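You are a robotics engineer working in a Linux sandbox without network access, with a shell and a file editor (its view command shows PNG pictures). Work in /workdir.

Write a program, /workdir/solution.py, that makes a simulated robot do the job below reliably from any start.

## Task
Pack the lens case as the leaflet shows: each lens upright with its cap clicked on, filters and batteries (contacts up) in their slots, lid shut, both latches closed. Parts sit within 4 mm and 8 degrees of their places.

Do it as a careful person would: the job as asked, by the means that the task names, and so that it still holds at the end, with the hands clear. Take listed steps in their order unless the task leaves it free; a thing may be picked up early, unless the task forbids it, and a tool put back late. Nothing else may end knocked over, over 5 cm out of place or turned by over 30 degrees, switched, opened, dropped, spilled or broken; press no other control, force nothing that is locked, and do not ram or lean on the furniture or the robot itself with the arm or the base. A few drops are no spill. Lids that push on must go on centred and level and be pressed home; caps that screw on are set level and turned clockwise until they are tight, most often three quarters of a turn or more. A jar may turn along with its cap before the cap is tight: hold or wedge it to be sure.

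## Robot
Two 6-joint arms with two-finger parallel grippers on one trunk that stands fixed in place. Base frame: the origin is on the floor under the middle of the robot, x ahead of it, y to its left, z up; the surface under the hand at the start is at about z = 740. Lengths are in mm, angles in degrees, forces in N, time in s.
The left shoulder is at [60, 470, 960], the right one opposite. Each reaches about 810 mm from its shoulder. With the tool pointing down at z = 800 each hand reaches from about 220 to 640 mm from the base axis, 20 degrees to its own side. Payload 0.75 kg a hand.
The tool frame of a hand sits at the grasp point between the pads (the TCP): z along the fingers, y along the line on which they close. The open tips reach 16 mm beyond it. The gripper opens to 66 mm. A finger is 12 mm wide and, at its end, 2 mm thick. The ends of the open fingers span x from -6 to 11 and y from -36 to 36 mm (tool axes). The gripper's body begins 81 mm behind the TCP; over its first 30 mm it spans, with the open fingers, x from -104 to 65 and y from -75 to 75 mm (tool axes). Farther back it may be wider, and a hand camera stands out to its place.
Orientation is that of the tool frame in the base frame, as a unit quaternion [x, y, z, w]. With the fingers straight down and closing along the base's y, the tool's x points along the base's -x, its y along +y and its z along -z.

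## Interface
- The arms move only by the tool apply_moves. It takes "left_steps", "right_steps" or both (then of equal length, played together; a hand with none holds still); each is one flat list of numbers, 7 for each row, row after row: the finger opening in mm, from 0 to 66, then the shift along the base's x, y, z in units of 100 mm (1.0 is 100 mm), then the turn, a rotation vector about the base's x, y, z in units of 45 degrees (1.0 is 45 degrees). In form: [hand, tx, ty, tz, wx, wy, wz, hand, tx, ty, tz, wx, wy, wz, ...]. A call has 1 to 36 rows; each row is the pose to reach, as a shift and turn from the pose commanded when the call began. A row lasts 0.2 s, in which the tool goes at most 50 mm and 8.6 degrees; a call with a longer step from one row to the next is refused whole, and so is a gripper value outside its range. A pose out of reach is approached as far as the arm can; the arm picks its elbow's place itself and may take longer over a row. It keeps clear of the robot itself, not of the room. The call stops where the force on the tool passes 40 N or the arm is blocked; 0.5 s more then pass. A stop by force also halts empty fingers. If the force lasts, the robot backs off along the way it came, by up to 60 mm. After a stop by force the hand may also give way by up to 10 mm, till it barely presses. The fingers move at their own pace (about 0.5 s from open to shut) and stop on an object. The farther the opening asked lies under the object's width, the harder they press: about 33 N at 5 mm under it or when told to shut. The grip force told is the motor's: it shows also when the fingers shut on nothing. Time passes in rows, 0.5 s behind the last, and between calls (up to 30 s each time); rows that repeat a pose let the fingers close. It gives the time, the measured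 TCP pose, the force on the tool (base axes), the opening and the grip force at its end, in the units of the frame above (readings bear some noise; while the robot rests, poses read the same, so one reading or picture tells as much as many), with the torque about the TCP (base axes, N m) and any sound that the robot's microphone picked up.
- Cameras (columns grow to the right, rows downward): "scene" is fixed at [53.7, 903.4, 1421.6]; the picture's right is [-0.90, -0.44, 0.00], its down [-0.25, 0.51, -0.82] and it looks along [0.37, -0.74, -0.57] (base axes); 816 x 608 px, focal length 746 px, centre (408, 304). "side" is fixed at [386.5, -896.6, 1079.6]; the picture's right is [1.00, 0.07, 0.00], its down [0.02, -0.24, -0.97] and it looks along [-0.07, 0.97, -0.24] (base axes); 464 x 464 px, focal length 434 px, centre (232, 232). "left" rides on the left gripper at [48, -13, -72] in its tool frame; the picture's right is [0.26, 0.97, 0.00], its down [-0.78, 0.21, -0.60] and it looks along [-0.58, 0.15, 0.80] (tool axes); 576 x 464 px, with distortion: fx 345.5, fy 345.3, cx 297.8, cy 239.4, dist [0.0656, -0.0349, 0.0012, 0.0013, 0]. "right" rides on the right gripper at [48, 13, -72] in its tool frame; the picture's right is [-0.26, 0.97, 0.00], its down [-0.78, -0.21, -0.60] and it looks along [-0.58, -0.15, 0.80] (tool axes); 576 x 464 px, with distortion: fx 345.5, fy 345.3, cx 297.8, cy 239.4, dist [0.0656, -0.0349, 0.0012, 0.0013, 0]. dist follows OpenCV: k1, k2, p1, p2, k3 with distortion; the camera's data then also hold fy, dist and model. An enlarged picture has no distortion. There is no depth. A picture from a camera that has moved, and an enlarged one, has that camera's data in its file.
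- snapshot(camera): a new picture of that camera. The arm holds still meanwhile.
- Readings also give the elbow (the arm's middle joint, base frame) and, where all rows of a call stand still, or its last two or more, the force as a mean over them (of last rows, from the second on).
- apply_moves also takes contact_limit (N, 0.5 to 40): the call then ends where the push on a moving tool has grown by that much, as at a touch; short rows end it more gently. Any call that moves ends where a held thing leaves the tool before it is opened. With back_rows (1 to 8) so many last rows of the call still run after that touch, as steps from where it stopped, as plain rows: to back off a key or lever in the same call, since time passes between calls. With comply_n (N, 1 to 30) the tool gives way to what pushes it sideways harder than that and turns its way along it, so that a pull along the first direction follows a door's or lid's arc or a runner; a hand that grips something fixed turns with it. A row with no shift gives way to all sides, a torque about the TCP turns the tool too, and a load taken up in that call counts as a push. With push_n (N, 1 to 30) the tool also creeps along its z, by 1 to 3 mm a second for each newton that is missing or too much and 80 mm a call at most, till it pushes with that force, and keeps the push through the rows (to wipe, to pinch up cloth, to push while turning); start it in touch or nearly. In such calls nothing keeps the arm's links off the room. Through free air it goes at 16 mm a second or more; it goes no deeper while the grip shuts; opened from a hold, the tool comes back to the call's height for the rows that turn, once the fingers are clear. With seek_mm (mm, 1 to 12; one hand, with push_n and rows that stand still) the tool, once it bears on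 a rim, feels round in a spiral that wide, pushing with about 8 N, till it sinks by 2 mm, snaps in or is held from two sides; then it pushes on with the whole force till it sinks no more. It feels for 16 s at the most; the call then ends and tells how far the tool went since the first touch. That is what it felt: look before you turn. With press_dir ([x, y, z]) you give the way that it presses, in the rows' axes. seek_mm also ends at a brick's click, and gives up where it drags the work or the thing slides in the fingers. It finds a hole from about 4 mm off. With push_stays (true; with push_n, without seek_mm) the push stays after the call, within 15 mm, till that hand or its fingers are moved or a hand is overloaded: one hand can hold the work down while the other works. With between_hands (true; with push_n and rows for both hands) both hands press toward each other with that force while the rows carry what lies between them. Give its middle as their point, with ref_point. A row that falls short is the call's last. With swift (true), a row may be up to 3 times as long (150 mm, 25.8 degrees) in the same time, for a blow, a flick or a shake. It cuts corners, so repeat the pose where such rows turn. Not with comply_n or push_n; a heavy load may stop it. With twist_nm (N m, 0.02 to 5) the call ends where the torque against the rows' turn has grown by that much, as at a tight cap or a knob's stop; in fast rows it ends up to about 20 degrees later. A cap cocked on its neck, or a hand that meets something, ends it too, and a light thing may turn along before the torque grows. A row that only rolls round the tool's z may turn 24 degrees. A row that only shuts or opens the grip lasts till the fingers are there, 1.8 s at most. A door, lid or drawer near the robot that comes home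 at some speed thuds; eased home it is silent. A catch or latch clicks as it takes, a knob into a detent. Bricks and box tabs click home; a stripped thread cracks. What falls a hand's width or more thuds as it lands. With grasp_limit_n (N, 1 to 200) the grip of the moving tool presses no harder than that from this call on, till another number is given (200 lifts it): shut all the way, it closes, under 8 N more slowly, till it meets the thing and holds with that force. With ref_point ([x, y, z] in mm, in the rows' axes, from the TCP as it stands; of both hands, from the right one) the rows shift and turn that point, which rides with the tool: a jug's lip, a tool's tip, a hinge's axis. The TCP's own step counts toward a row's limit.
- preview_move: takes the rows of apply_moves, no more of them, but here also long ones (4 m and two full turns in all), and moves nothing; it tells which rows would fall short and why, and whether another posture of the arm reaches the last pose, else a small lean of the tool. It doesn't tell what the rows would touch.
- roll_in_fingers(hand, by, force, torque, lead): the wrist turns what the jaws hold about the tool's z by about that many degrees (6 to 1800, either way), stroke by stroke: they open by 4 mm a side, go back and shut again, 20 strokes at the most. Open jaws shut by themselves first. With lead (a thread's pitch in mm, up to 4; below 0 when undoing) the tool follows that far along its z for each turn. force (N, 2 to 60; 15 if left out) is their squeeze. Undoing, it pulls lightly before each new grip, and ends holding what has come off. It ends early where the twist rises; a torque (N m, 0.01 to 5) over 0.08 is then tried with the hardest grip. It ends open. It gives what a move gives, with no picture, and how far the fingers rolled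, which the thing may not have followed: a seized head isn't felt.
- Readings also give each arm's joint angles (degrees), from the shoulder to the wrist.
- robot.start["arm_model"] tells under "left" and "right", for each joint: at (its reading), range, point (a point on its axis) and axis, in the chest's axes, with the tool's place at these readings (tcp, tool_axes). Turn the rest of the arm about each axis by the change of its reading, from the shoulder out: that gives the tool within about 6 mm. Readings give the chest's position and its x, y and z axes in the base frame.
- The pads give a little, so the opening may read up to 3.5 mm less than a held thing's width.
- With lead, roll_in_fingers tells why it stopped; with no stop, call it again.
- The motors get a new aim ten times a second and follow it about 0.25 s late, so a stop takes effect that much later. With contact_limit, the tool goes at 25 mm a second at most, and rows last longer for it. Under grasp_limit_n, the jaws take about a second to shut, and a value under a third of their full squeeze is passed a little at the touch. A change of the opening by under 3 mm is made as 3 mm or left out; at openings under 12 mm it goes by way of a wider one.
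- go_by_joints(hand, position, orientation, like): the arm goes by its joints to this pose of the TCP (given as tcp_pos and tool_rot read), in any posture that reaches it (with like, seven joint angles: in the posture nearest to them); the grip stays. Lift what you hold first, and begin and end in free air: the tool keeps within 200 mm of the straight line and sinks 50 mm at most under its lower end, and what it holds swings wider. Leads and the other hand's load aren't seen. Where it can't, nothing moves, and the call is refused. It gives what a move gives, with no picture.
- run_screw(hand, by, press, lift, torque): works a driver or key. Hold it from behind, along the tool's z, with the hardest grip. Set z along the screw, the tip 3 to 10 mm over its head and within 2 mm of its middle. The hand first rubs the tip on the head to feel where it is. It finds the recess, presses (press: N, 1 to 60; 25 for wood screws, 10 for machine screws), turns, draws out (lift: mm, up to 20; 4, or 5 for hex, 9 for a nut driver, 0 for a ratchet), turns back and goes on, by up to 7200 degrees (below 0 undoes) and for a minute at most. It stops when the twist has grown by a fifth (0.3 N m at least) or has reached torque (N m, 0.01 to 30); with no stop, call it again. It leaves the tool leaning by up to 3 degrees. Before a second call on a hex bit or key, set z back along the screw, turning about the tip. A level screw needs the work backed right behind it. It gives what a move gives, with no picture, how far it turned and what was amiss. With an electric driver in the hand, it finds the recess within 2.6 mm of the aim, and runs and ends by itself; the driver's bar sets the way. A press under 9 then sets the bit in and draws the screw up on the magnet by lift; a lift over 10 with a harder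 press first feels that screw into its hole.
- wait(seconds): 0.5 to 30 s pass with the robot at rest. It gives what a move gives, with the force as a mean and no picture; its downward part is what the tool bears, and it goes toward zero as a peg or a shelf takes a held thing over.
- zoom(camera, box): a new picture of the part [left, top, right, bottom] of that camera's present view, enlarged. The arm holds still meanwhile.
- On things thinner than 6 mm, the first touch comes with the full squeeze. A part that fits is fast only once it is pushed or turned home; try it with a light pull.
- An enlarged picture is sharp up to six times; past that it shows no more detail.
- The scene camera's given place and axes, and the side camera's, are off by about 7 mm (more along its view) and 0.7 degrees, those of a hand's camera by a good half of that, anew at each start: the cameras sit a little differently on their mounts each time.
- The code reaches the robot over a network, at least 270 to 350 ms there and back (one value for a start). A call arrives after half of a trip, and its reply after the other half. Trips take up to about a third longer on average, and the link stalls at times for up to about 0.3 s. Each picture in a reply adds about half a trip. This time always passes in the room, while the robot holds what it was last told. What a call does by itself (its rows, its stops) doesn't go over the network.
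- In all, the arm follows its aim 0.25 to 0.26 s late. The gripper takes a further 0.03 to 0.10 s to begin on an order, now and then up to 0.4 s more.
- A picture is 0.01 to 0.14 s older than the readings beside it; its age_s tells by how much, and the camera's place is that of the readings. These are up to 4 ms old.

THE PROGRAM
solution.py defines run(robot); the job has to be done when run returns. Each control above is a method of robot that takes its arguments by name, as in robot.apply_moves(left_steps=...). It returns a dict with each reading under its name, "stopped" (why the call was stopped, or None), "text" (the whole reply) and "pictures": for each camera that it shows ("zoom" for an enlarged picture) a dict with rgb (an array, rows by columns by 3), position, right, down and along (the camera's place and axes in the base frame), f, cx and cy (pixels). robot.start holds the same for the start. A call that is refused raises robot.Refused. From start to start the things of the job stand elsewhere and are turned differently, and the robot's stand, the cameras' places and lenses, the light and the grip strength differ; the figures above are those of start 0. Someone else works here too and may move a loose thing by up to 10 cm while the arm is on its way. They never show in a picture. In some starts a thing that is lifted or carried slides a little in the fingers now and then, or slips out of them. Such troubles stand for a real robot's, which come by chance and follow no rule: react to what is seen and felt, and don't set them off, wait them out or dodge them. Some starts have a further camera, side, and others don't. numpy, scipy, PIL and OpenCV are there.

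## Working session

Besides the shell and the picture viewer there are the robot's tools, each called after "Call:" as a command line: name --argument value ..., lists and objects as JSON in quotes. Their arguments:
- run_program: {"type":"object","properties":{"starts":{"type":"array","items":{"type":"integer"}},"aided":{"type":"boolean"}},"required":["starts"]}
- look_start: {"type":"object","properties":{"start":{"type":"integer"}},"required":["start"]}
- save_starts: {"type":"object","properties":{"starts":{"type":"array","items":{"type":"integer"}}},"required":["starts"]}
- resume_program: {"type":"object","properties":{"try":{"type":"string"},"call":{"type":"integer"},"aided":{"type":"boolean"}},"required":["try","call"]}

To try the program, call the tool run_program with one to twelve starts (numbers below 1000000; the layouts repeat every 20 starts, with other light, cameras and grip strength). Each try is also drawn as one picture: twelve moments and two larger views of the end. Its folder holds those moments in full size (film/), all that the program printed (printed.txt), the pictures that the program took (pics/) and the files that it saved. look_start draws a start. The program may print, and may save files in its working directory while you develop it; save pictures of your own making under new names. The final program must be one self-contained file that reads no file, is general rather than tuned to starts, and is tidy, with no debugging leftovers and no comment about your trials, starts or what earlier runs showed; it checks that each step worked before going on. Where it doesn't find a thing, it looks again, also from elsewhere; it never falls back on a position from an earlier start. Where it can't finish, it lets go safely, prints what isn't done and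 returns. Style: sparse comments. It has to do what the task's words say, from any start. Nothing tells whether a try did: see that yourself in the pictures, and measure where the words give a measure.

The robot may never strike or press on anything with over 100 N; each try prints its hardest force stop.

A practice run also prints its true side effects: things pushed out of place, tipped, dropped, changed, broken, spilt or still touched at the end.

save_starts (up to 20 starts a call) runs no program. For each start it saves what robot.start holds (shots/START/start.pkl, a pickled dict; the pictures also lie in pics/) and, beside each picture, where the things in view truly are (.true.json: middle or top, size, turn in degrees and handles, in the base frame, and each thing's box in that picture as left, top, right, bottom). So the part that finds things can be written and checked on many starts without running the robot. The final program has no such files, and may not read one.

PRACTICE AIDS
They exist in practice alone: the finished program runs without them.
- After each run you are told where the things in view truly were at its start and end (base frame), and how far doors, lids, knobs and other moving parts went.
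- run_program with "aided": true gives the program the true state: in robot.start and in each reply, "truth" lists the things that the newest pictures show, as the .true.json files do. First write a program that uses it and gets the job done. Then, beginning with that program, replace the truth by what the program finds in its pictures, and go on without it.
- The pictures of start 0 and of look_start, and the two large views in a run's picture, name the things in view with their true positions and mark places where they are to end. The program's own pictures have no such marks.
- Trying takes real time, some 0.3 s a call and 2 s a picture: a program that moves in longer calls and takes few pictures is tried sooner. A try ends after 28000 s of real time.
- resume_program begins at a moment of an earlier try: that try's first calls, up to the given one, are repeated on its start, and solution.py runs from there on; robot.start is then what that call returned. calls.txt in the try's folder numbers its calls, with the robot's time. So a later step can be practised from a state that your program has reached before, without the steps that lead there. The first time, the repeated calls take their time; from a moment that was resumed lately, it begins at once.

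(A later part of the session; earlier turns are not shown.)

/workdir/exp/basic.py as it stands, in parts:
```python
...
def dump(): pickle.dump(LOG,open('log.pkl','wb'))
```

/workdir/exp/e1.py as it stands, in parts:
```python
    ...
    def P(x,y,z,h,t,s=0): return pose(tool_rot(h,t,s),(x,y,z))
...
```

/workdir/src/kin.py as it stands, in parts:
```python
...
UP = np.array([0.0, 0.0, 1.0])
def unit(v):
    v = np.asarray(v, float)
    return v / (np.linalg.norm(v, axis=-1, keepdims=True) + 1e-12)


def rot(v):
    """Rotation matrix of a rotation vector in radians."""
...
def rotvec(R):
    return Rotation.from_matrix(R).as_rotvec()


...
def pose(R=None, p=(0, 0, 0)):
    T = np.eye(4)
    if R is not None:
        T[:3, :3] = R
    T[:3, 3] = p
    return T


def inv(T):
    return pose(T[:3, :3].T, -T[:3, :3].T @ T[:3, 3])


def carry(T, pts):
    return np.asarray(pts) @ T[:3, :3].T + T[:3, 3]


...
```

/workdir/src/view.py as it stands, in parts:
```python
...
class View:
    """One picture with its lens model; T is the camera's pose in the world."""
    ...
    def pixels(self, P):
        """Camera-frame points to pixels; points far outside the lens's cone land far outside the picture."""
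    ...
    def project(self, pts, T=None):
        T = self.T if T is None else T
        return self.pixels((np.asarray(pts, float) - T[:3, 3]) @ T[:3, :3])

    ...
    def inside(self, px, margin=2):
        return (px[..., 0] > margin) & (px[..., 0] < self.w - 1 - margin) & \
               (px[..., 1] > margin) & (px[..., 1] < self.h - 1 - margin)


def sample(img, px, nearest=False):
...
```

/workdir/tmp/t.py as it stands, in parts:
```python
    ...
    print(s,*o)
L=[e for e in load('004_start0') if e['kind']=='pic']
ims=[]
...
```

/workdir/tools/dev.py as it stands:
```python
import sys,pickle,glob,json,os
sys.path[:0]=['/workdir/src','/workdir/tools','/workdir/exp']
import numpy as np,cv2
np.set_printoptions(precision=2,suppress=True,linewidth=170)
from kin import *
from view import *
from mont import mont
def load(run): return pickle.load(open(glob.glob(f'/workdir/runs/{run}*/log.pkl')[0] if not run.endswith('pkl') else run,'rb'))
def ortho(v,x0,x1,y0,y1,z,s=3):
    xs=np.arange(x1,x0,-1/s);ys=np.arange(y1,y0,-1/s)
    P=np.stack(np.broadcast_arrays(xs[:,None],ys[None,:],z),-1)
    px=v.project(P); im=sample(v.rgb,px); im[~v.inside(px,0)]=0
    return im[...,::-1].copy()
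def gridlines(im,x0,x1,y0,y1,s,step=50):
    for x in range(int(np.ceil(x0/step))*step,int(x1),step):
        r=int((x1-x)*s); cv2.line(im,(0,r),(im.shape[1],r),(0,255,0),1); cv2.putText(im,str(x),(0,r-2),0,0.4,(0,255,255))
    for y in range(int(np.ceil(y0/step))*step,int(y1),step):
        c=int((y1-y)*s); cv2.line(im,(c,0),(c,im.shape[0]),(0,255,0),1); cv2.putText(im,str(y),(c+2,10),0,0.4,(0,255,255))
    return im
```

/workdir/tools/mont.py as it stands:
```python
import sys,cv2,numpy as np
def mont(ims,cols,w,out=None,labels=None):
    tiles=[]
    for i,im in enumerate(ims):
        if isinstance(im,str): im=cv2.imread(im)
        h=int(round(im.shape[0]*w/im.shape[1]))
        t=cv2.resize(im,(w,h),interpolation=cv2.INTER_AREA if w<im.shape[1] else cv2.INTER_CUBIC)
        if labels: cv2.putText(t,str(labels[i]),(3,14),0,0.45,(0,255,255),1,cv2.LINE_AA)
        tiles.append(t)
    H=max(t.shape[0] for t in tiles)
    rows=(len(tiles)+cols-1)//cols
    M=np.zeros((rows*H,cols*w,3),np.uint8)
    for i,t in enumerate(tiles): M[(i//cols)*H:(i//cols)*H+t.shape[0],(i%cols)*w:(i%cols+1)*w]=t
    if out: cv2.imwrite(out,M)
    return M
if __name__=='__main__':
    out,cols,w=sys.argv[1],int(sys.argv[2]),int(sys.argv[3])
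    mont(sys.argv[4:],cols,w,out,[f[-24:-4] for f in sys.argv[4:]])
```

View /workdir/tmp/m.png

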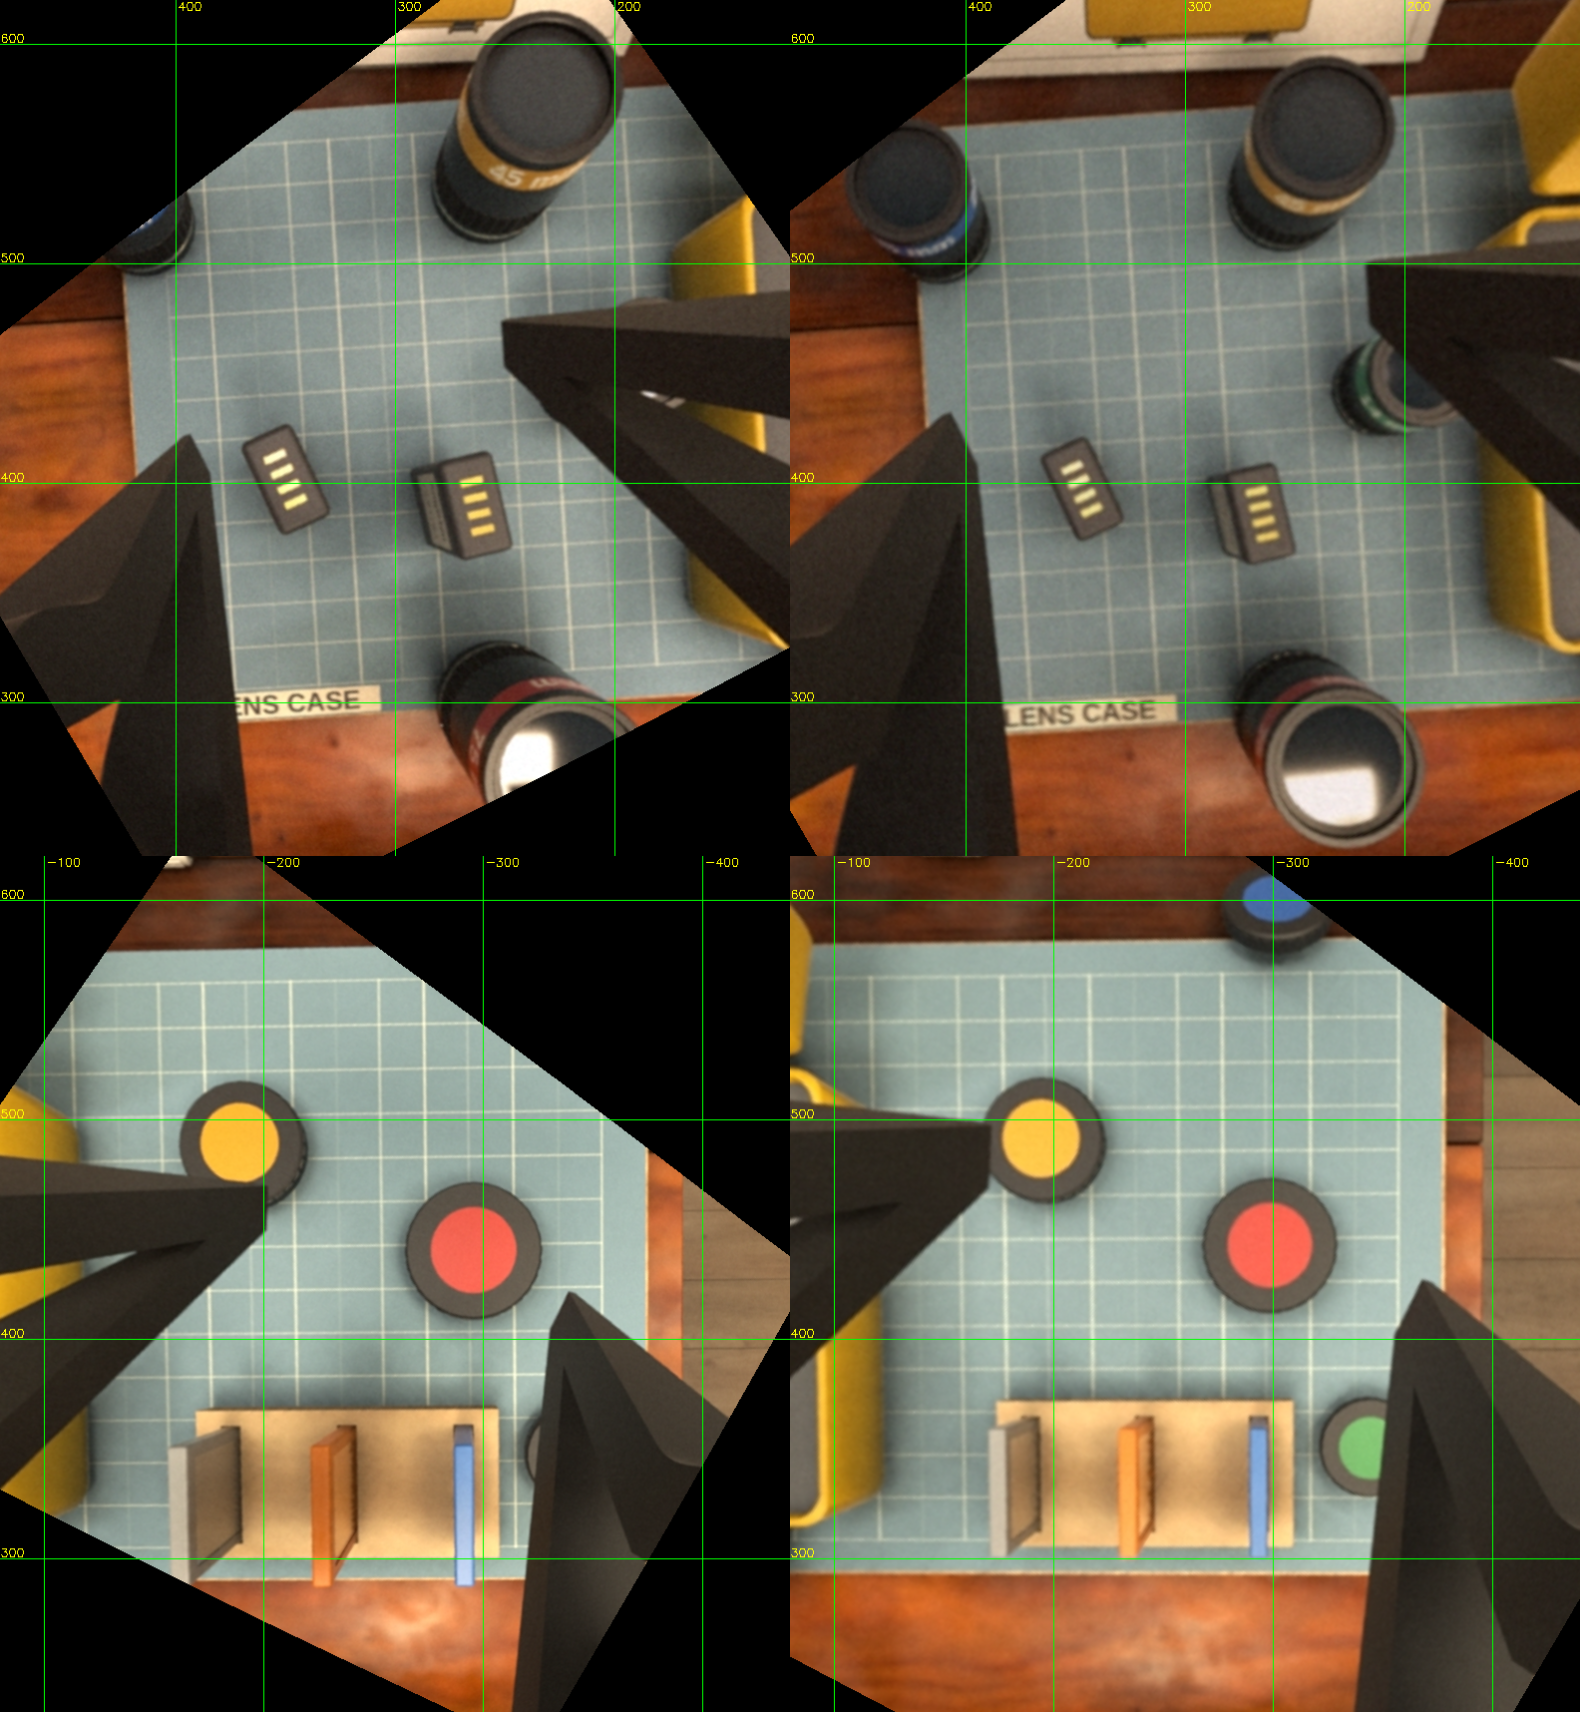

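```bash
cd /workdir; cat > src/edges.py <<'E'
import cv2
import numpy as np
from view import *

GREY = np.ones(3) / 3 ** 0.5


class Outline:
    """Points on edges: place, tangent, outward direction, colour step (inside minus outside; zero for any)."""

    def __init__(self, P, D, out, colour=(0, 0, 0), ridge=False, weight=1.0):
        self.P = np.asarray(P, float).reshape(-1, 3)
        n = len(self.P)
        self.D, self.out, self.colour = (np.broadcast_to(unit(a), (n, 3)) for a in (D, out, colour))
        self.ridge = np.broadcast_to(ridge, n)
        self.weight = np.broadcast_to(np.asarray(weight, float), n)

    def parts(self):
        return self.P, self.D, self.out, self.colour, self.ridge, self.weight

    def __getitem__(self, keep):
        return Outline(*(a[keep] for a in self.parts()))

    def moved(self, T):
        R = T[:3, :3].T
        return Outline(carry(T, self.P), self.D @ R, self.out @ R, self.colour, self.ridge, self.weight)


def join(outlines):
    return Outline(*(np.concatenate(a) for a in zip(*(o.parts() for o in outlines))))


def segment(a, b, out, step, trim=0.0, **kw):
    a, b = np.asarray(a, float), np.asarray(b, float)
    length = np.linalg.norm(b - a)
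    n = max(2, int(round((length - 2 * trim) / step)))
    s = (trim + (np.arange(n) + 0.5) / n * (length - 2 * trim)) / length
    return Outline(a + s[:, None] * (b - a), b - a, out, **kw)


def rectangle(centre, u, v, step, trim=0.8, **kw):
    c, u, v = (np.asarray(a, float) for a in (centre, u, v))
    return join([segment(c + a - b, c + a + b, a, step, trim, **kw) for a, b in ((u, v), (-u, v), (v, u), (-v, u))])


def circle(centre, r, n=48, **kw):
    a = (np.arange(n) + 0.5) * 2 * np.pi / n
    out = np.stack([np.cos(a), np.sin(a), 0 * a], 1)
    return Outline(np.asarray(centre) + r * out, np.cross(UP, out), out, **kw)


class Matches:
    """Edges of a picture found across an outline, up to three for each point."""

    def __init__(self, view, outline, reach, hidden=None, floor=0.035):
        px = view.project(outline.P)
        keep = view.inside(px, 3) & ((outline.P - view.T[:3, 3]) @ view.T[:3, 2] > 15)
        if hidden is not None:
            keep &= sample(hidden, px, True) == 0
        self.view, self.index = view, np.flatnonzero(keep)
        o, self.px = outline[keep], px[keep]
        self.P, self.weight = o.P, o.weight
        along = unit(view.project(o.P + 0.2 * o.D) - self.px)
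        n = np.stack([-along[:, 1], along[:, 0]], 1)
        self.n = n * np.where(np.sum(n * (view.project(o.P + 0.2 * o.out) - self.px), 1) < 0, -1, 1)[:, None]
        reach = int(np.ceil(reach))
        steps = np.arange(-reach - 3, reach + 4)
        line = self.px[:, None] + steps[:, None] * self.n[:, None]
        profile = sum(sample(view.img, line + k * along[:, None]) for k in (-1.5, 0, 1.5)) / 3
        slope = (profile[:, 1:-3] - profile[:, 3:-1]) / 2
        bend = (2 * profile[:, 2:-2] - profile[:, :-4] - profile[:, 4:]) / 3
        change = np.where(o.ridge[:, None, None], bend, slope)
        signed = np.einsum("nkc,nc->nk", change, o.colour)
        response = np.where(o.colour.any(1)[:, None], signed, np.linalg.norm(change, axis=2))
        a, b, c = response[:, :-2], response[:, 1:-1], response[:, 2:]
        strength = b / (profile[:, 3:-3].mean(2) + 25)
        good = (b > a) & (b >= c) & (strength > floor) & view.inside(line[:, 3:-3], 1)
        if hidden is not None:
            good &= sample(hidden, line[:, 3:-3], True) == 0
        strength = np.where(good, strength, 0)
        strength[strength < 0.25 * strength.max(1, initial=0)[:, None]] = 0
        offset = steps[3:-3] + np.clip(0.5 * (a - c) / np.minimum(a - 2 * b + c, -1e-6), -0.5, 0.5)
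        best = np.argsort(-strength, 1)[:, :3]
        self.strength = np.take_along_axis(strength, best, 1)
        self.offset = np.where(self.strength > 0, np.take_along_axis(offset, best, 1), 1e3)
        self.clarity = np.minimum(1, self.strength / (3 * floor))

    def residuals(self, P, T):
        """Pixels to the nearest found edge, its clarity, and how the pixels change as the points move."""
        Q = (P - T[:3, 3]) @ T[:3, :3]
        gaps = self.offset - np.sum((self.view.pixels(Q) - self.px) * self.n, 1)[:, None]
        pick = np.argmin(np.abs(gaps), 1)
        rows = np.arange(len(pick))
        g = self.n * self.view.f / np.maximum(Q[:, 2:], 1)
        g = np.column_stack([g, -np.sum(g * Q[:, :2], 1) / np.maximum(Q[:, 2], 1)])
        return gaps[rows, pick], self.clarity[rows, pick] * self.weight, g @ T[:3, :3].T


def tukey(r, scale):
    return np.maximum(0, 1 - (r / scale) ** 2) ** 2


def nudged(T, x):
    """Shift by x[:3] mm and turn about the frame's own origin by x[3:] degrees, in world axes."""
    return pose(rot(np.radians(x[3:])) @ T[:3, :3], T[:3, 3] + x[:3])


def difference(T, T0):
    return np.concatenate([T[:3, 3] - T0[:3, 3], np.degrees(rotvec(T[:3, :3] @ T0[:3, :3].T))])


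def fit_camera(m, T, prior, prior_info, scales):
    """Camera pose that lays the matched outline on its edges."""
    info = prior_info
    for scale in scales:
        r, w, g = m.residuals(m.P, T)
        J = -np.column_stack([g, np.radians(np.cross(m.P - T[:3, 3], g))])
        w = w * tukey(r, scale) / max(1.0, scale / 2) ** 2
        info = (J.T * w) @ J
        T = nudged(T, np.linalg.solve(info + prior_info, (J.T * w) @ r - prior_info @ difference(T, prior)))
    r, w, _ = m.residuals(m.P, T)
    return T, info, float(np.sum(w * tukey(r, 2.0)))
E
cat > tools/ba.py <<'E'
exec(open('/workdir/tools/dev.py').read())
from edges import *
import scipy.sparse as sp
X,Y,Z=np.eye(3)
G=dict(zf=793.,hx=27.,hy=[103.,41,-27,-101],hr=[23.,25.5,28,30.5],tx=71.,tw=5.,tl=12.,sx=-50.,sy=[110.,69.5,28],sl=25.7,sw=4.2,gy=[96.5,56,14.5],gl=12.5,gw=5.,by=[-39.5,-95],bl=19.7,bw=11.2,rx=[-86.,86],ry=[-141.,141],zr=796.,
  mx=list(np.arange(-104.,160,20)),my=list(np.arange(-380.,381,20)),ex=[-120.,160],ey=[-400.,400])
TC=[(-1,1,-1),(-1,0,2),(2,1,-1),(2,-1,-1)];FC=[(2,0.5,-1),(-.3,.5,2),(1,1,1)]
def model(G):
    o=[];zf=G['zf']
    for i in range(4):
        o.append(circle((G['hx'],G['hy'][i],zf),G['hr'][i],40,colour=-GREY))
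        o.append(rectangle((G['tx'],G['hy'][i],zf),G['tw']*X,G['tl']*Y,1e9,colour=TC[i]) if 0 else rect((G['tx'],G['hy'][i],zf),G['tw'],G['tl'],3,7,colour=TC[i]))
    for i in range(3):
        o.append(rect((G['sx'],G['sy'][i],zf),G['sl'],G['sw'],12,2,colour=-GREY))
        o.append(rect((G['sx'],G['gy'][i],zf),G['gl'],G['gw'],7,3,colour=FC[i]))
    for i in range(2): o.append(rect((G['sx'],G['by'][i],zf),G['bl'],G['bw'],9,5,colour=-GREY))
    for s,x in zip((-1,1),G['rx']): o.append(segment((x,-130,G['zr']),(x,130,G['zr']),-s*X,6,colour=(2,1,-1)))
    for s,y in zip((-1,1),G['ry']): o.append(segment((-75,y,G['zr']),(75,y,G['zr']),-s*Y,6,colour=(2,1,-1)))
    n=sum(len(a.P) for a in o)
    for x in G['mx']:
        for a,b in ((-380,-160),(160,380)): o.append(segment((x,a,751),(x,b,751),X,10,colour=GREY,ridge=True))
    for y in G['my']: o.append(segment((-104,y,751),(136,y,751),Y,10,colour=GREY,ridge=True))
    for s,x in zip((-1,1),G['ex']): o.append(segment((x,-395,751),(x,395,751),s*X,10,colour=(-1,.6,1)))
    for s,y in zip((-1,1),G['ey']): o.append(segment((-115,y,751),(155,y,751),s*Y,10,colour=(-1,.6,1)))
    return join(o).moved(pose(None,(405,20,0))),n
def rect(c,a,b,na,nb,**kw):
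    c=np.array(c);o=[]
    for s in (-1,1):
        t=np.linspace(-1,1,nb+2)[1:-1,None]; o.append(Outline(c+s*a*X+t*b*Y,Y,s*X,**kw))
        t=np.linspace(-1,1,na+2)[1:-1,None]; o.append(Outline(c+s*b*Y+t*a*X,X,s*Y,**kw))
    return join(o)
def visible(o,n,v):
    c=v.T[:3,3];d=c-o.P
    keep=np.ones(len(o.P),bool)
    hole=(o.colour[:,0]<0)&(o.colour[:,1]<0)&(np.arange(len(o.P))<n)
    keep[hole]=(np.sum(d*o.out,1)/d[:,2]<-0.08)[hole]
    top=o.P+d*((796-o.P[:,2])/d[:,2])[:,None]
    for Q in (top,o.P): keep&=~((np.arange(len(o.P))>=n)&(np.abs(Q[:,1]-20)<150)&(Q[:,0]>310))
    return o[keep],np.flatnonzero(keep)
def fingermask(v):
    g=cv2.GaussianBlur(v.rgb,(0,0),2).max(2); m=(g<np.percentile(g,25)*1.0).astype(np.uint8)
    return None
def track(v,prior,sig=(8,3),tries=60):
    o,n=model(G);v.T=prior;pi=np.diag([1/sig[0]**2]*3+[1/sig[1]**2]*3)
    m=Matches(v,visible(o,n,v)[0],30);rng=np.random.default_rng(0);res=[]
    for k in range(tries):
        T0=nudged(prior,rng.normal(size=6)*np.repeat(sig,3)*0.6*(k>0))
        v.T=T0;m=Matches(v,visible(o,n,v)[0],14)
        T,_,sc=fit_camera(m,T0,prior,pi,[14,10,10,7,7,5,4,3])
        v.T=T;m=Matches(v,visible(o,n,v)[0],5)
        T,info,sc=fit_camera(m,T,prior,pi,[4,3,2,2]);res.append((sc,T,len(m.P)))
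    res.sort(key=lambda a:-a[0]);v.T=res[0][1];return res[0][0],res[0][2]
def draw(v,o):
    im=v.rgb[...,::-1].copy()
    for p in v.project(o.P):
        if v.inside(p): cv2.circle(im,tuple(np.round(p*8).astype(int)),6,(255,0,255),-1,cv2.LINE_AA,3)
    return im
if __name__=='__main__':
    out=[]
    for run in ('004_start0','004_start3'):
        L=[e for e in load(run) if e['kind']=='pic']
        for side in ('left','right'):
            E=[e for e in L if e['side']==side]; E.sort(key=lambda e:abs(e['T'][1,3]-20)+abs(e['T'][2,3]-940)); corr=np.eye(4);done=[]
            for e in E:
                v=View(e['pic'])
                if done: corr=min(done,key=lambda d:np.linalg.norm(d[0]-e['q']))[1]
                sc,n=track(v,v.read@corr,(8,3) if not done else (5,1.5),40 if not done else 16)
                done.append((e['q'],inv(v.read)@v.T))
                print(run,side,v.read[:3,3].round(),round(sc),n,difference(v.T,v.read))
                out.append((run,e,v.T))
    pickle.dump(out,open('tmp/poses.pkl','wb'))
E
time python3 tools/ba.py
```

```text
004_start0 left [ 378.   35. 1024.] 287 724 [-20.78  -1.42   7.23   0.17  -3.67  -3.54]
004_start0 left [ 378.   35. 1025.] 218 412 [-19.95  -3.1    6.81   0.54  -3.46  -3.66]
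004_start0 left [ 383.   30. 1017.] 297 685 [-17.78  -0.22   9.67  -0.45  -4.06  -3.42]
004_start0 left [405.  78. 976.] 271 508 [-16.71  -2.93   9.65   0.12  -3.29  -3.62]
004_start0 left [375.   5. 933.] 104 223 [-12.64  -1.97  11.77  -0.96  -4.4   -3.28]
004_start0 left [438. -29. 952.] 184 472 [-9.38 -0.44 13.48 -0.51 -2.86 -3.13]
004_start0 left [385. 140. 979.] 191 555 [-17.43  -3.11   8.32   0.37  -3.37  -3.69]
004_start0 left [461. 108. 927.] 158 473 [-11.42  -3.17  16.84  -0.31  -4.34  -3.31]
004_start0 left [384. 131. 925.] 94 236 [-8.17 -6.4  11.89  0.25 -3.66 -3.84]
004_start0 left [337. 266. 981.] 236 528 [-6.11  1.16 11.49 -0.47 -1.31 -3.75]
004_start0 left [ 318.  318. 1028.] 226 490 [-1.9   1.84 11.57 -0.7  -1.19 -3.47]
004_start0 left [446. 266. 945.] 181 457 [ 5.21  1.78 12.73 -1.21 -2.04 -3.13]
004_start0 left [ 396.  341. 1065.] 327 926 [-0.41 -2.02 13.75  0.81 -0.32 -3.62]
004_start0 left [395. 342. 987.] 330 724 [-2.95 -0.65 11.32  0.21 -0.12 -3.61]
004_start0 left [501. 343. 977.] 291 643 [ 1.88 -1.72 13.75  0.73 -1.03 -3.52]
004_start0 left [492. 418. 960.] 285 638 [ 4.17 -0.34 13.74  0.71 -0.89 -3.61]
004_start0 left [348. 434. 952.] 193 492 [ 2.15  3.69 12.22 -0.42 -1.3  -3.33]
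004_start0 right [ 378.    4. 1025.] 313 702 [-8.95 -4.42 -1.6  -0.03 -0.27 -0.07]
004_start0 right [ 378.    4. 1025.] 220 378 [-8.81 -4.55 -1.27 -0.04 -0.21 -0.07]
004_start0 right [ 384.   12. 1016.] 292 635 [-8.56 -7.42 -0.77  0.33 -1.08 -0.09]
004_start0 right [436.  52. 952.] 192 412 [-4.32 -6.05  3.21 -0.08 -0.57 -0.03]
004_start0 right [404. -56. 976.] 197 475 [-9.83 -6.58 -0.11  0.36 -0.94 -0.05]
004_start0 right [365.  52. 933.] 115 199 [-3.98 -4.76  0.03 -0.38 -0.97  0.09]
004_start0 right [386. -81. 924.] 71 161 [-6.74 -1.36 -2.35  1.04 -0.33 -0.62]
004_start0 right [460. -84. 927.] 107 391 [-4.47 -6.41  5.91  0.33 -0.9  -0.04]
004_start0 right [ 386. -137.  972.] 158 493 [-10.21  -5.8   -0.31   0.01  -1.17  -0.09]
004_start0 right [ 316. -316. 1028.] 204 473 [-0.41 -5.23  3.3   0.8   1.01 -0.23]
004_start0 right [ 558. -216.  924.] 201 480 [ 6.79 -8.83  3.13  1.01  1.08 -0.21]
004_start0 right [ 391. -290. 1058.] 313 869 [ 1.95 -7.37  3.56  0.77  1.38 -0.05]
004_start0 right [ 338. -260.  938.] 147 374 [ 4.86 -9.74  2.23  0.78  1.63 -0.54]
004_start0 right [ 393. -288.  964.] 258 647 [ 1.84 -8.53  2.09  0.72  1.16 -0.5 ]
004_start0 right [ 466. -267.  894.] 134 445 [ 5.88 -8.17  2.38  1.24  1.09 -0.49]
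004_start0 right [ 498. -315.  929.] 247 529 [-15.    -8.9    2.64   0.54   1.11  -0.43]
004_start0 right [ 366. -375.  923.] 131 380 [ 3.49 -6.68  4.08  0.88  1.32 -0.58]
004_start3 left [ 379.   38. 1026.] 293 690 [-7.67 -3.21 -1.43  0.59 -2.28 -1.22]
004_start3 left [ 379.   37. 1026.] 223 378 [-14.11  -3.26  -3.6    0.66  -3.85  -1.3 ]
004_start3 left [ 384.   31. 1018.] 299 627 [-12.23  -1.72  -3.65   0.43  -3.48  -1.42]
004_start3 left [404.  79. 977.] 251 475 [-11.48  -4.17  -1.79   0.81  -3.44  -1.39]
004_start3 left [373.   4. 932.] 95 201 [-9.71 -1.91 -1.67  0.95 -3.97 -1.5 ]
004_start3 left [438. -30. 952.] 156 409 [-5.68 -1.38 -0.55  0.64 -2.04 -0.89]
004_start3 left [386. 136. 979.] 192 533 [-9.79 -6.47 -1.11  1.39 -2.81 -1.26]
004_start3 left [463. 106. 924.] 140 419 [-9.22 -3.76  3.61  1.35 -3.47 -1.62]
004_start3 left [382. 133. 925.] 85 223 [-8.41 -6.4   0.24  2.01 -3.46 -2.17]
004_start3 left [338. 267. 978.] 242 484 [ 1.13 -0.26  0.87  0.17 -1.14 -1.96]
004_start3 left [ 314.  317. 1030.] 253 479 [ 1.92  0.75  1.58  0.49 -1.15 -1.43]
004_start3 left [447. 268. 945.] 200 428 [ 5.24  0.73 -0.63  1.01 -0.12 -1.4 ]
004_start3 left [ 391.  340. 1064.] 380 901 [ 4.01  0.53  3.35  0.66 -0.82 -1.47]
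004_start3 left [393. 340. 984.] 349 685 [ 3.29 -3.48  2.01  1.12 -0.7  -1.91]
004_start3 left [501. 343. 978.] 310 600 [ 4.91 -3.38  1.89  1.38 -0.54 -1.68]
004_start3 left [491. 420. 961.] 258 604 [ 5.8  -2.96  2.    1.57 -0.19 -1.77]
004_start3 left [350. 432. 954.] 208 431 [ 3.01 -1.05  2.22  1.29 -0.42 -1.79]
004_start3 right [ 377.    7. 1025.] 329 744 [-16.6   10.14  -4.92  -0.17  -5.19   0.68]
004_start3 right [ 377.    7. 1025.] 234 390 [-14.13  11.02  -4.34  -0.4   -4.6    0.79]
004_start3 right [ 383.   11. 1015.] 259 617 [-22.25   4.43  -7.55   0.81  -5.3    0.54]
004_start3 right [438.  50. 953.] 195 422 [-16.63   8.23  -2.44  -0.7   -4.19   0.74]
004_start3 right [405. -57. 976.] 193 475 [-14.4   10.55  -3.73  -0.21  -4.66   1.22]
004_start3 right [366.  55. 934.] 127 214 [-16.18   5.6   -5.3    0.3   -4.69   0.91]
004_start3 right [382. -82. 922.] 58 163 [-11.56  11.69  -0.33  -1.26  -4.82   1.51]
004_start3 right [ 384. -135.  973.] 157 480 [-13.86  12.54  -4.62  -1.03  -4.55   1.92]
004_start3 right [463. -85. 924.] 108 357 [-14.55   8.8   -0.81  -1.04  -3.92   1.58]
004_start3 right [ 313. -315. 1029.] 231 501 [ 1.62  9.15  0.01 -1.27 -2.66  1.22]
004_start3 right [ 558. -218.  923.] 210 409 [ 2.2   9.88 -1.3  -1.29 -1.66  1.31]
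004_start3 right [ 389. -291. 1058.] 358 854 [ 4.37 10.22  0.74 -1.1  -2.27  1.59]
004_start3 right [ 334. -259.  940.] 157 359 [ 1.01  8.52 -1.92  0.23 -1.2   2.45]
004_start3 right [ 391. -290.  965.] 271 643 [ 4.17 11.59 -1.03 -0.71 -1.84  2.26]
004_start3 right [ 466. -266.  894.] 144 421 [ 0.43  6.93 -1.42 -1.49 -1.4   1.4 ]
004_start3 right [ 499. -314.  928.] 230 462 [ 3.41 11.93 -1.7  -1.13 -1.47  2.11]
004_start3 right [ 363. -377.  923.] 147 359 [ 5.1   9.39 -0.04 -1.73 -1.21  1.84]
real	0m13.652s
user	0m13.284s
sys	0m0.281s
```

```bash
cd /workdir; cat > tools/ba2.py <<'E'
exec(open('/workdir/tools/ba.py').read().split("if __name__")[0])
data=pickle.load(open('tmp/poses.pkl','rb'))
V=[]
for run,e,T in data:
    v=View(e['pic']);v.T=T;V.append(v)
keys=[(k,i) for k in G for i in (range(len(G[k])) if isinstance(G[k],list) else [None])]
def get(G): return np.array([G[k] if i is None else G[k][i] for k,i in keys])
def put(x):
    for (k,i),a in zip(keys,x):
        if i is None: G[k]=float(a)
        else: G[k][i]=float(a)
x0=get(G).copy()
for it,scale in enumerate([5,4,4,3,3,2,2,2,1.5,1.5,1.5]):
    x=get(G);o,n=model(G);dP=[]
    for j in range(len(x)):
        y=x.copy();y[j]+=1;put(y);dP.append(model(G)[0].P-o.P)
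    put(x);dP=np.array(dP)
    H=np.eye(len(x))*0.02;b=0.02*(x0-x);back=[];tot=0;rs=[]
    def constrain(items,val,w=1e5):
        global H,b
        a=np.zeros(len(x))
        for key,c in items: a[keys.index(key)]=c
        H=H+w*np.outer(a,a);b=b+w*a*(val-a@x)
    constrain([(('rx',0),1),(('rx',1),1)],0);constrain([(('ry',0),1),(('ry',1),1)],0)
    nm=len(G['my']);constrain([(('my',i),(i-(nm-1)/2)/sum((j-(nm-1)/2)**2 for j in range(nm))) for i in range(nm)],20,1e9) if 0 else None
    constrain([(('ey',1),1),(('ey',0),-1)],800,1e5)
    for v in V:
        ov,idx=visible(o,n,v);m=Matches(v,ov,scale+1);r,w,g=m.residuals(m.P,v.T);w=w*tukey(r,scale);tot+=w.sum();rs+=list(r[w>0.3])
        Jc=-np.column_stack([g,np.radians(np.cross(m.P-v.T[:3,3],g))]);Jg=np.einsum('jnc,nc->nj',dP[:,idx[m.index]],g)
        A=np.linalg.inv((Jc.T*w)@Jc+np.eye(6)*1e-3);Bm=(Jc.T*w)@Jg;bc=(Jc.T*w)@r
        H+=(Jg.T*w)@Jg-Bm.T@A@Bm;b+=(Jg.T*w)@r-Bm.T@A@bc;back.append((A,Bm,bc))
    dx=np.linalg.solve(H,b);put(x+dx)
    for v,(A,Bm,bc) in zip(V,back): v.T=nudged(v.T,A@(bc-Bm@dx))
    print(it,round(tot),np.std(rs).round(3))
for k in G: print(k,np.round(G[k],2))
pickle.dump(G,open('tmp/G.pkl','wb'));pickle.dump([(r,e,v.T) for (r,e,_),v in zip(data,V)],open('tmp/poses2.pkl','wb'))
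for (run,e,_),v in list(zip(data,V))[:34]: print(e['side'],v.read[:3,3].round(),difference(v.T,v.read))
mont([draw(V[i],visible(*model(G),V[i])[0]) for i in (1,7,13,30)],2,800,'tmp/m.png')
E
python3 tools/ba2.py
```

```text
0 18094 0.964
1 18410 0.619
2 18693 0.558
3 18432 0.408
4 18670 0.369
5 18331 0.272
6 18610 0.274
7 19026 0.26
8 18883 0.189
9 18924 0.182
10 18929 0.18
zf 791.24
hx 28.39
hy [ 103.75   41.43  -26.98 -101.35]
hr [23.07 25.58 28.07 30.6 ]
tx 71.64
tw 5.12
tl 12.16
sx -50.07
sy [112.85  70.61  28.34]
sl 25.92
sw 4.48
gy [98.73 56.5  14.26]
gl 13.18
gw 5.13
by [ -40.  -100.3]
bl 20.09
bw 11.58
rx [-86.74  86.74]
ry [-142.08  142.08]
zr 795.61
mx [-108.54  -88.73  -68.91  -49.09  -29.24   -9.43   10.4    30.21   50.03   69.83   89.64  109.45  129.26  149.06]
my [-379.69 -360.21 -339.9  -319.58 -300.1  -279.81 -260.35 -240.02 -219.71 -200.21 -179.89 -160.44 -140.12 -119.98 -100.    -80.    -60.    -40.    -20.      0.     20.
   40.     60.     80.    100.    119.98  142.85  159.96  180.23  199.77  220.07  239.8   259.92  280.22  299.75  320.07  339.64  359.91  380.17]
ex [-123.9   154.06]
ey [-399.79  400.21]
left [ 378.   35. 1024.] [-7.72 -3.08 11.32  0.45 -0.69 -3.59]
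left [ 378.   35. 1025.] [-7.81 -3.03 11.22  0.43 -0.7  -3.59]
left [ 383.   30. 1017.] [-8.36 -2.16 13.04 -0.07 -1.87 -3.31]
left [405.  78. 976.] [-6.41 -2.38 11.22  0.09 -0.6  -3.61]
left [375.   5. 933.] [-4.68 -3.13 12.42 -0.82 -1.51 -3.3 ]
left [438. -29. 952.] [-6.17 -2.26 12.98 -0.28 -2.01 -3.26]
left [385. 140. 979.] [-6.86 -1.5  10.84 -0.   -0.55 -3.61]
left [461. 108. 927.] [-3.72 -1.99 12.54 -0.47 -1.8  -3.27]
left [384. 131. 925.] [-1.62 -2.01 10.74 -0.83 -1.06 -3.42]
left [337. 266. 981.] [-8.41 -1.49 10.58  0.11 -0.69 -3.59]
left [ 318.  318. 1028.] [-5.4  -0.21 10.44 -0.33 -0.94 -3.53]
left [446. 266. 945.] [ 0.07  0.11 11.11 -0.76 -1.87 -3.15]
left [ 396.  341. 1065.] [-6.77 -0.53 10.93  0.49 -0.49 -3.58]
left [395. 342. 987.] [-7.54 -1.51  9.84  0.33  0.08 -3.59]
left [501. 343. 977.] [-5.06 -0.47 12.2   0.4  -1.19 -3.44]
left [492. 418. 960.] [-3.01  0.98 11.68  0.29 -1.09 -3.48]
left [348. 434. 952.] [-2.99  2.48 10.9  -0.21 -1.34 -3.36]
right [ 378.    4. 1025.] [-0.5  -6.18  0.9   0.26  1.67  0.16]
right [ 378.    4. 1025.] [-0.78 -6.46  0.86  0.3   1.6   0.15]
right [ 384.   12. 1016.] [ 1.55 -6.82  2.06  0.08  1.3   0.  ]
right [436.  52. 952.] [ 2.36 -6.67  2.03  0.25  1.29  0.1 ]
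right [404. -56. 976.] [-0.24 -7.25  0.88  0.43  1.62 -0.07]
right [365.  52. 933.] [ 2.52 -6.28  1.38  0.22  1.58 -0.09]
right [386. -81. 924.] [ -1.8  -11.37  -5.45   3.21   2.23  -1.51]
right [460. -84. 927.] [ 1.78 -7.41  1.97  0.53  1.31 -0.2 ]
right [ 386. -137.  972.] [-0.8  -7.99  1.1   0.51  1.55 -0.25]
right [ 316. -316. 1028.] [-3.99 -7.15  0.77  1.23  1.19 -0.07]
right [ 558. -216.  924.] [-0.11 -8.31  1.63  0.89  1.09 -0.19]
right [ 391. -290. 1058.] [-3.79 -7.83  0.92  0.92  1.32 -0.12]
right [ 338. -260.  938.] [-1.96 -8.06  1.16  0.36  1.14 -0.58]
right [ 393. -288.  964.] [-2.94 -8.25  0.74  0.71  1.34 -0.5 ]
right [ 466. -267.  894.] [-0.86 -7.97  2.34  1.23  0.72 -0.45]
right [ 498. -315.  929.] [-21.77  -9.22   1.33   0.75   0.94  -0.49]
right [ 366. -375.  923.] [-3.88 -6.62  2.49  1.03  0.62 -0.55]
```

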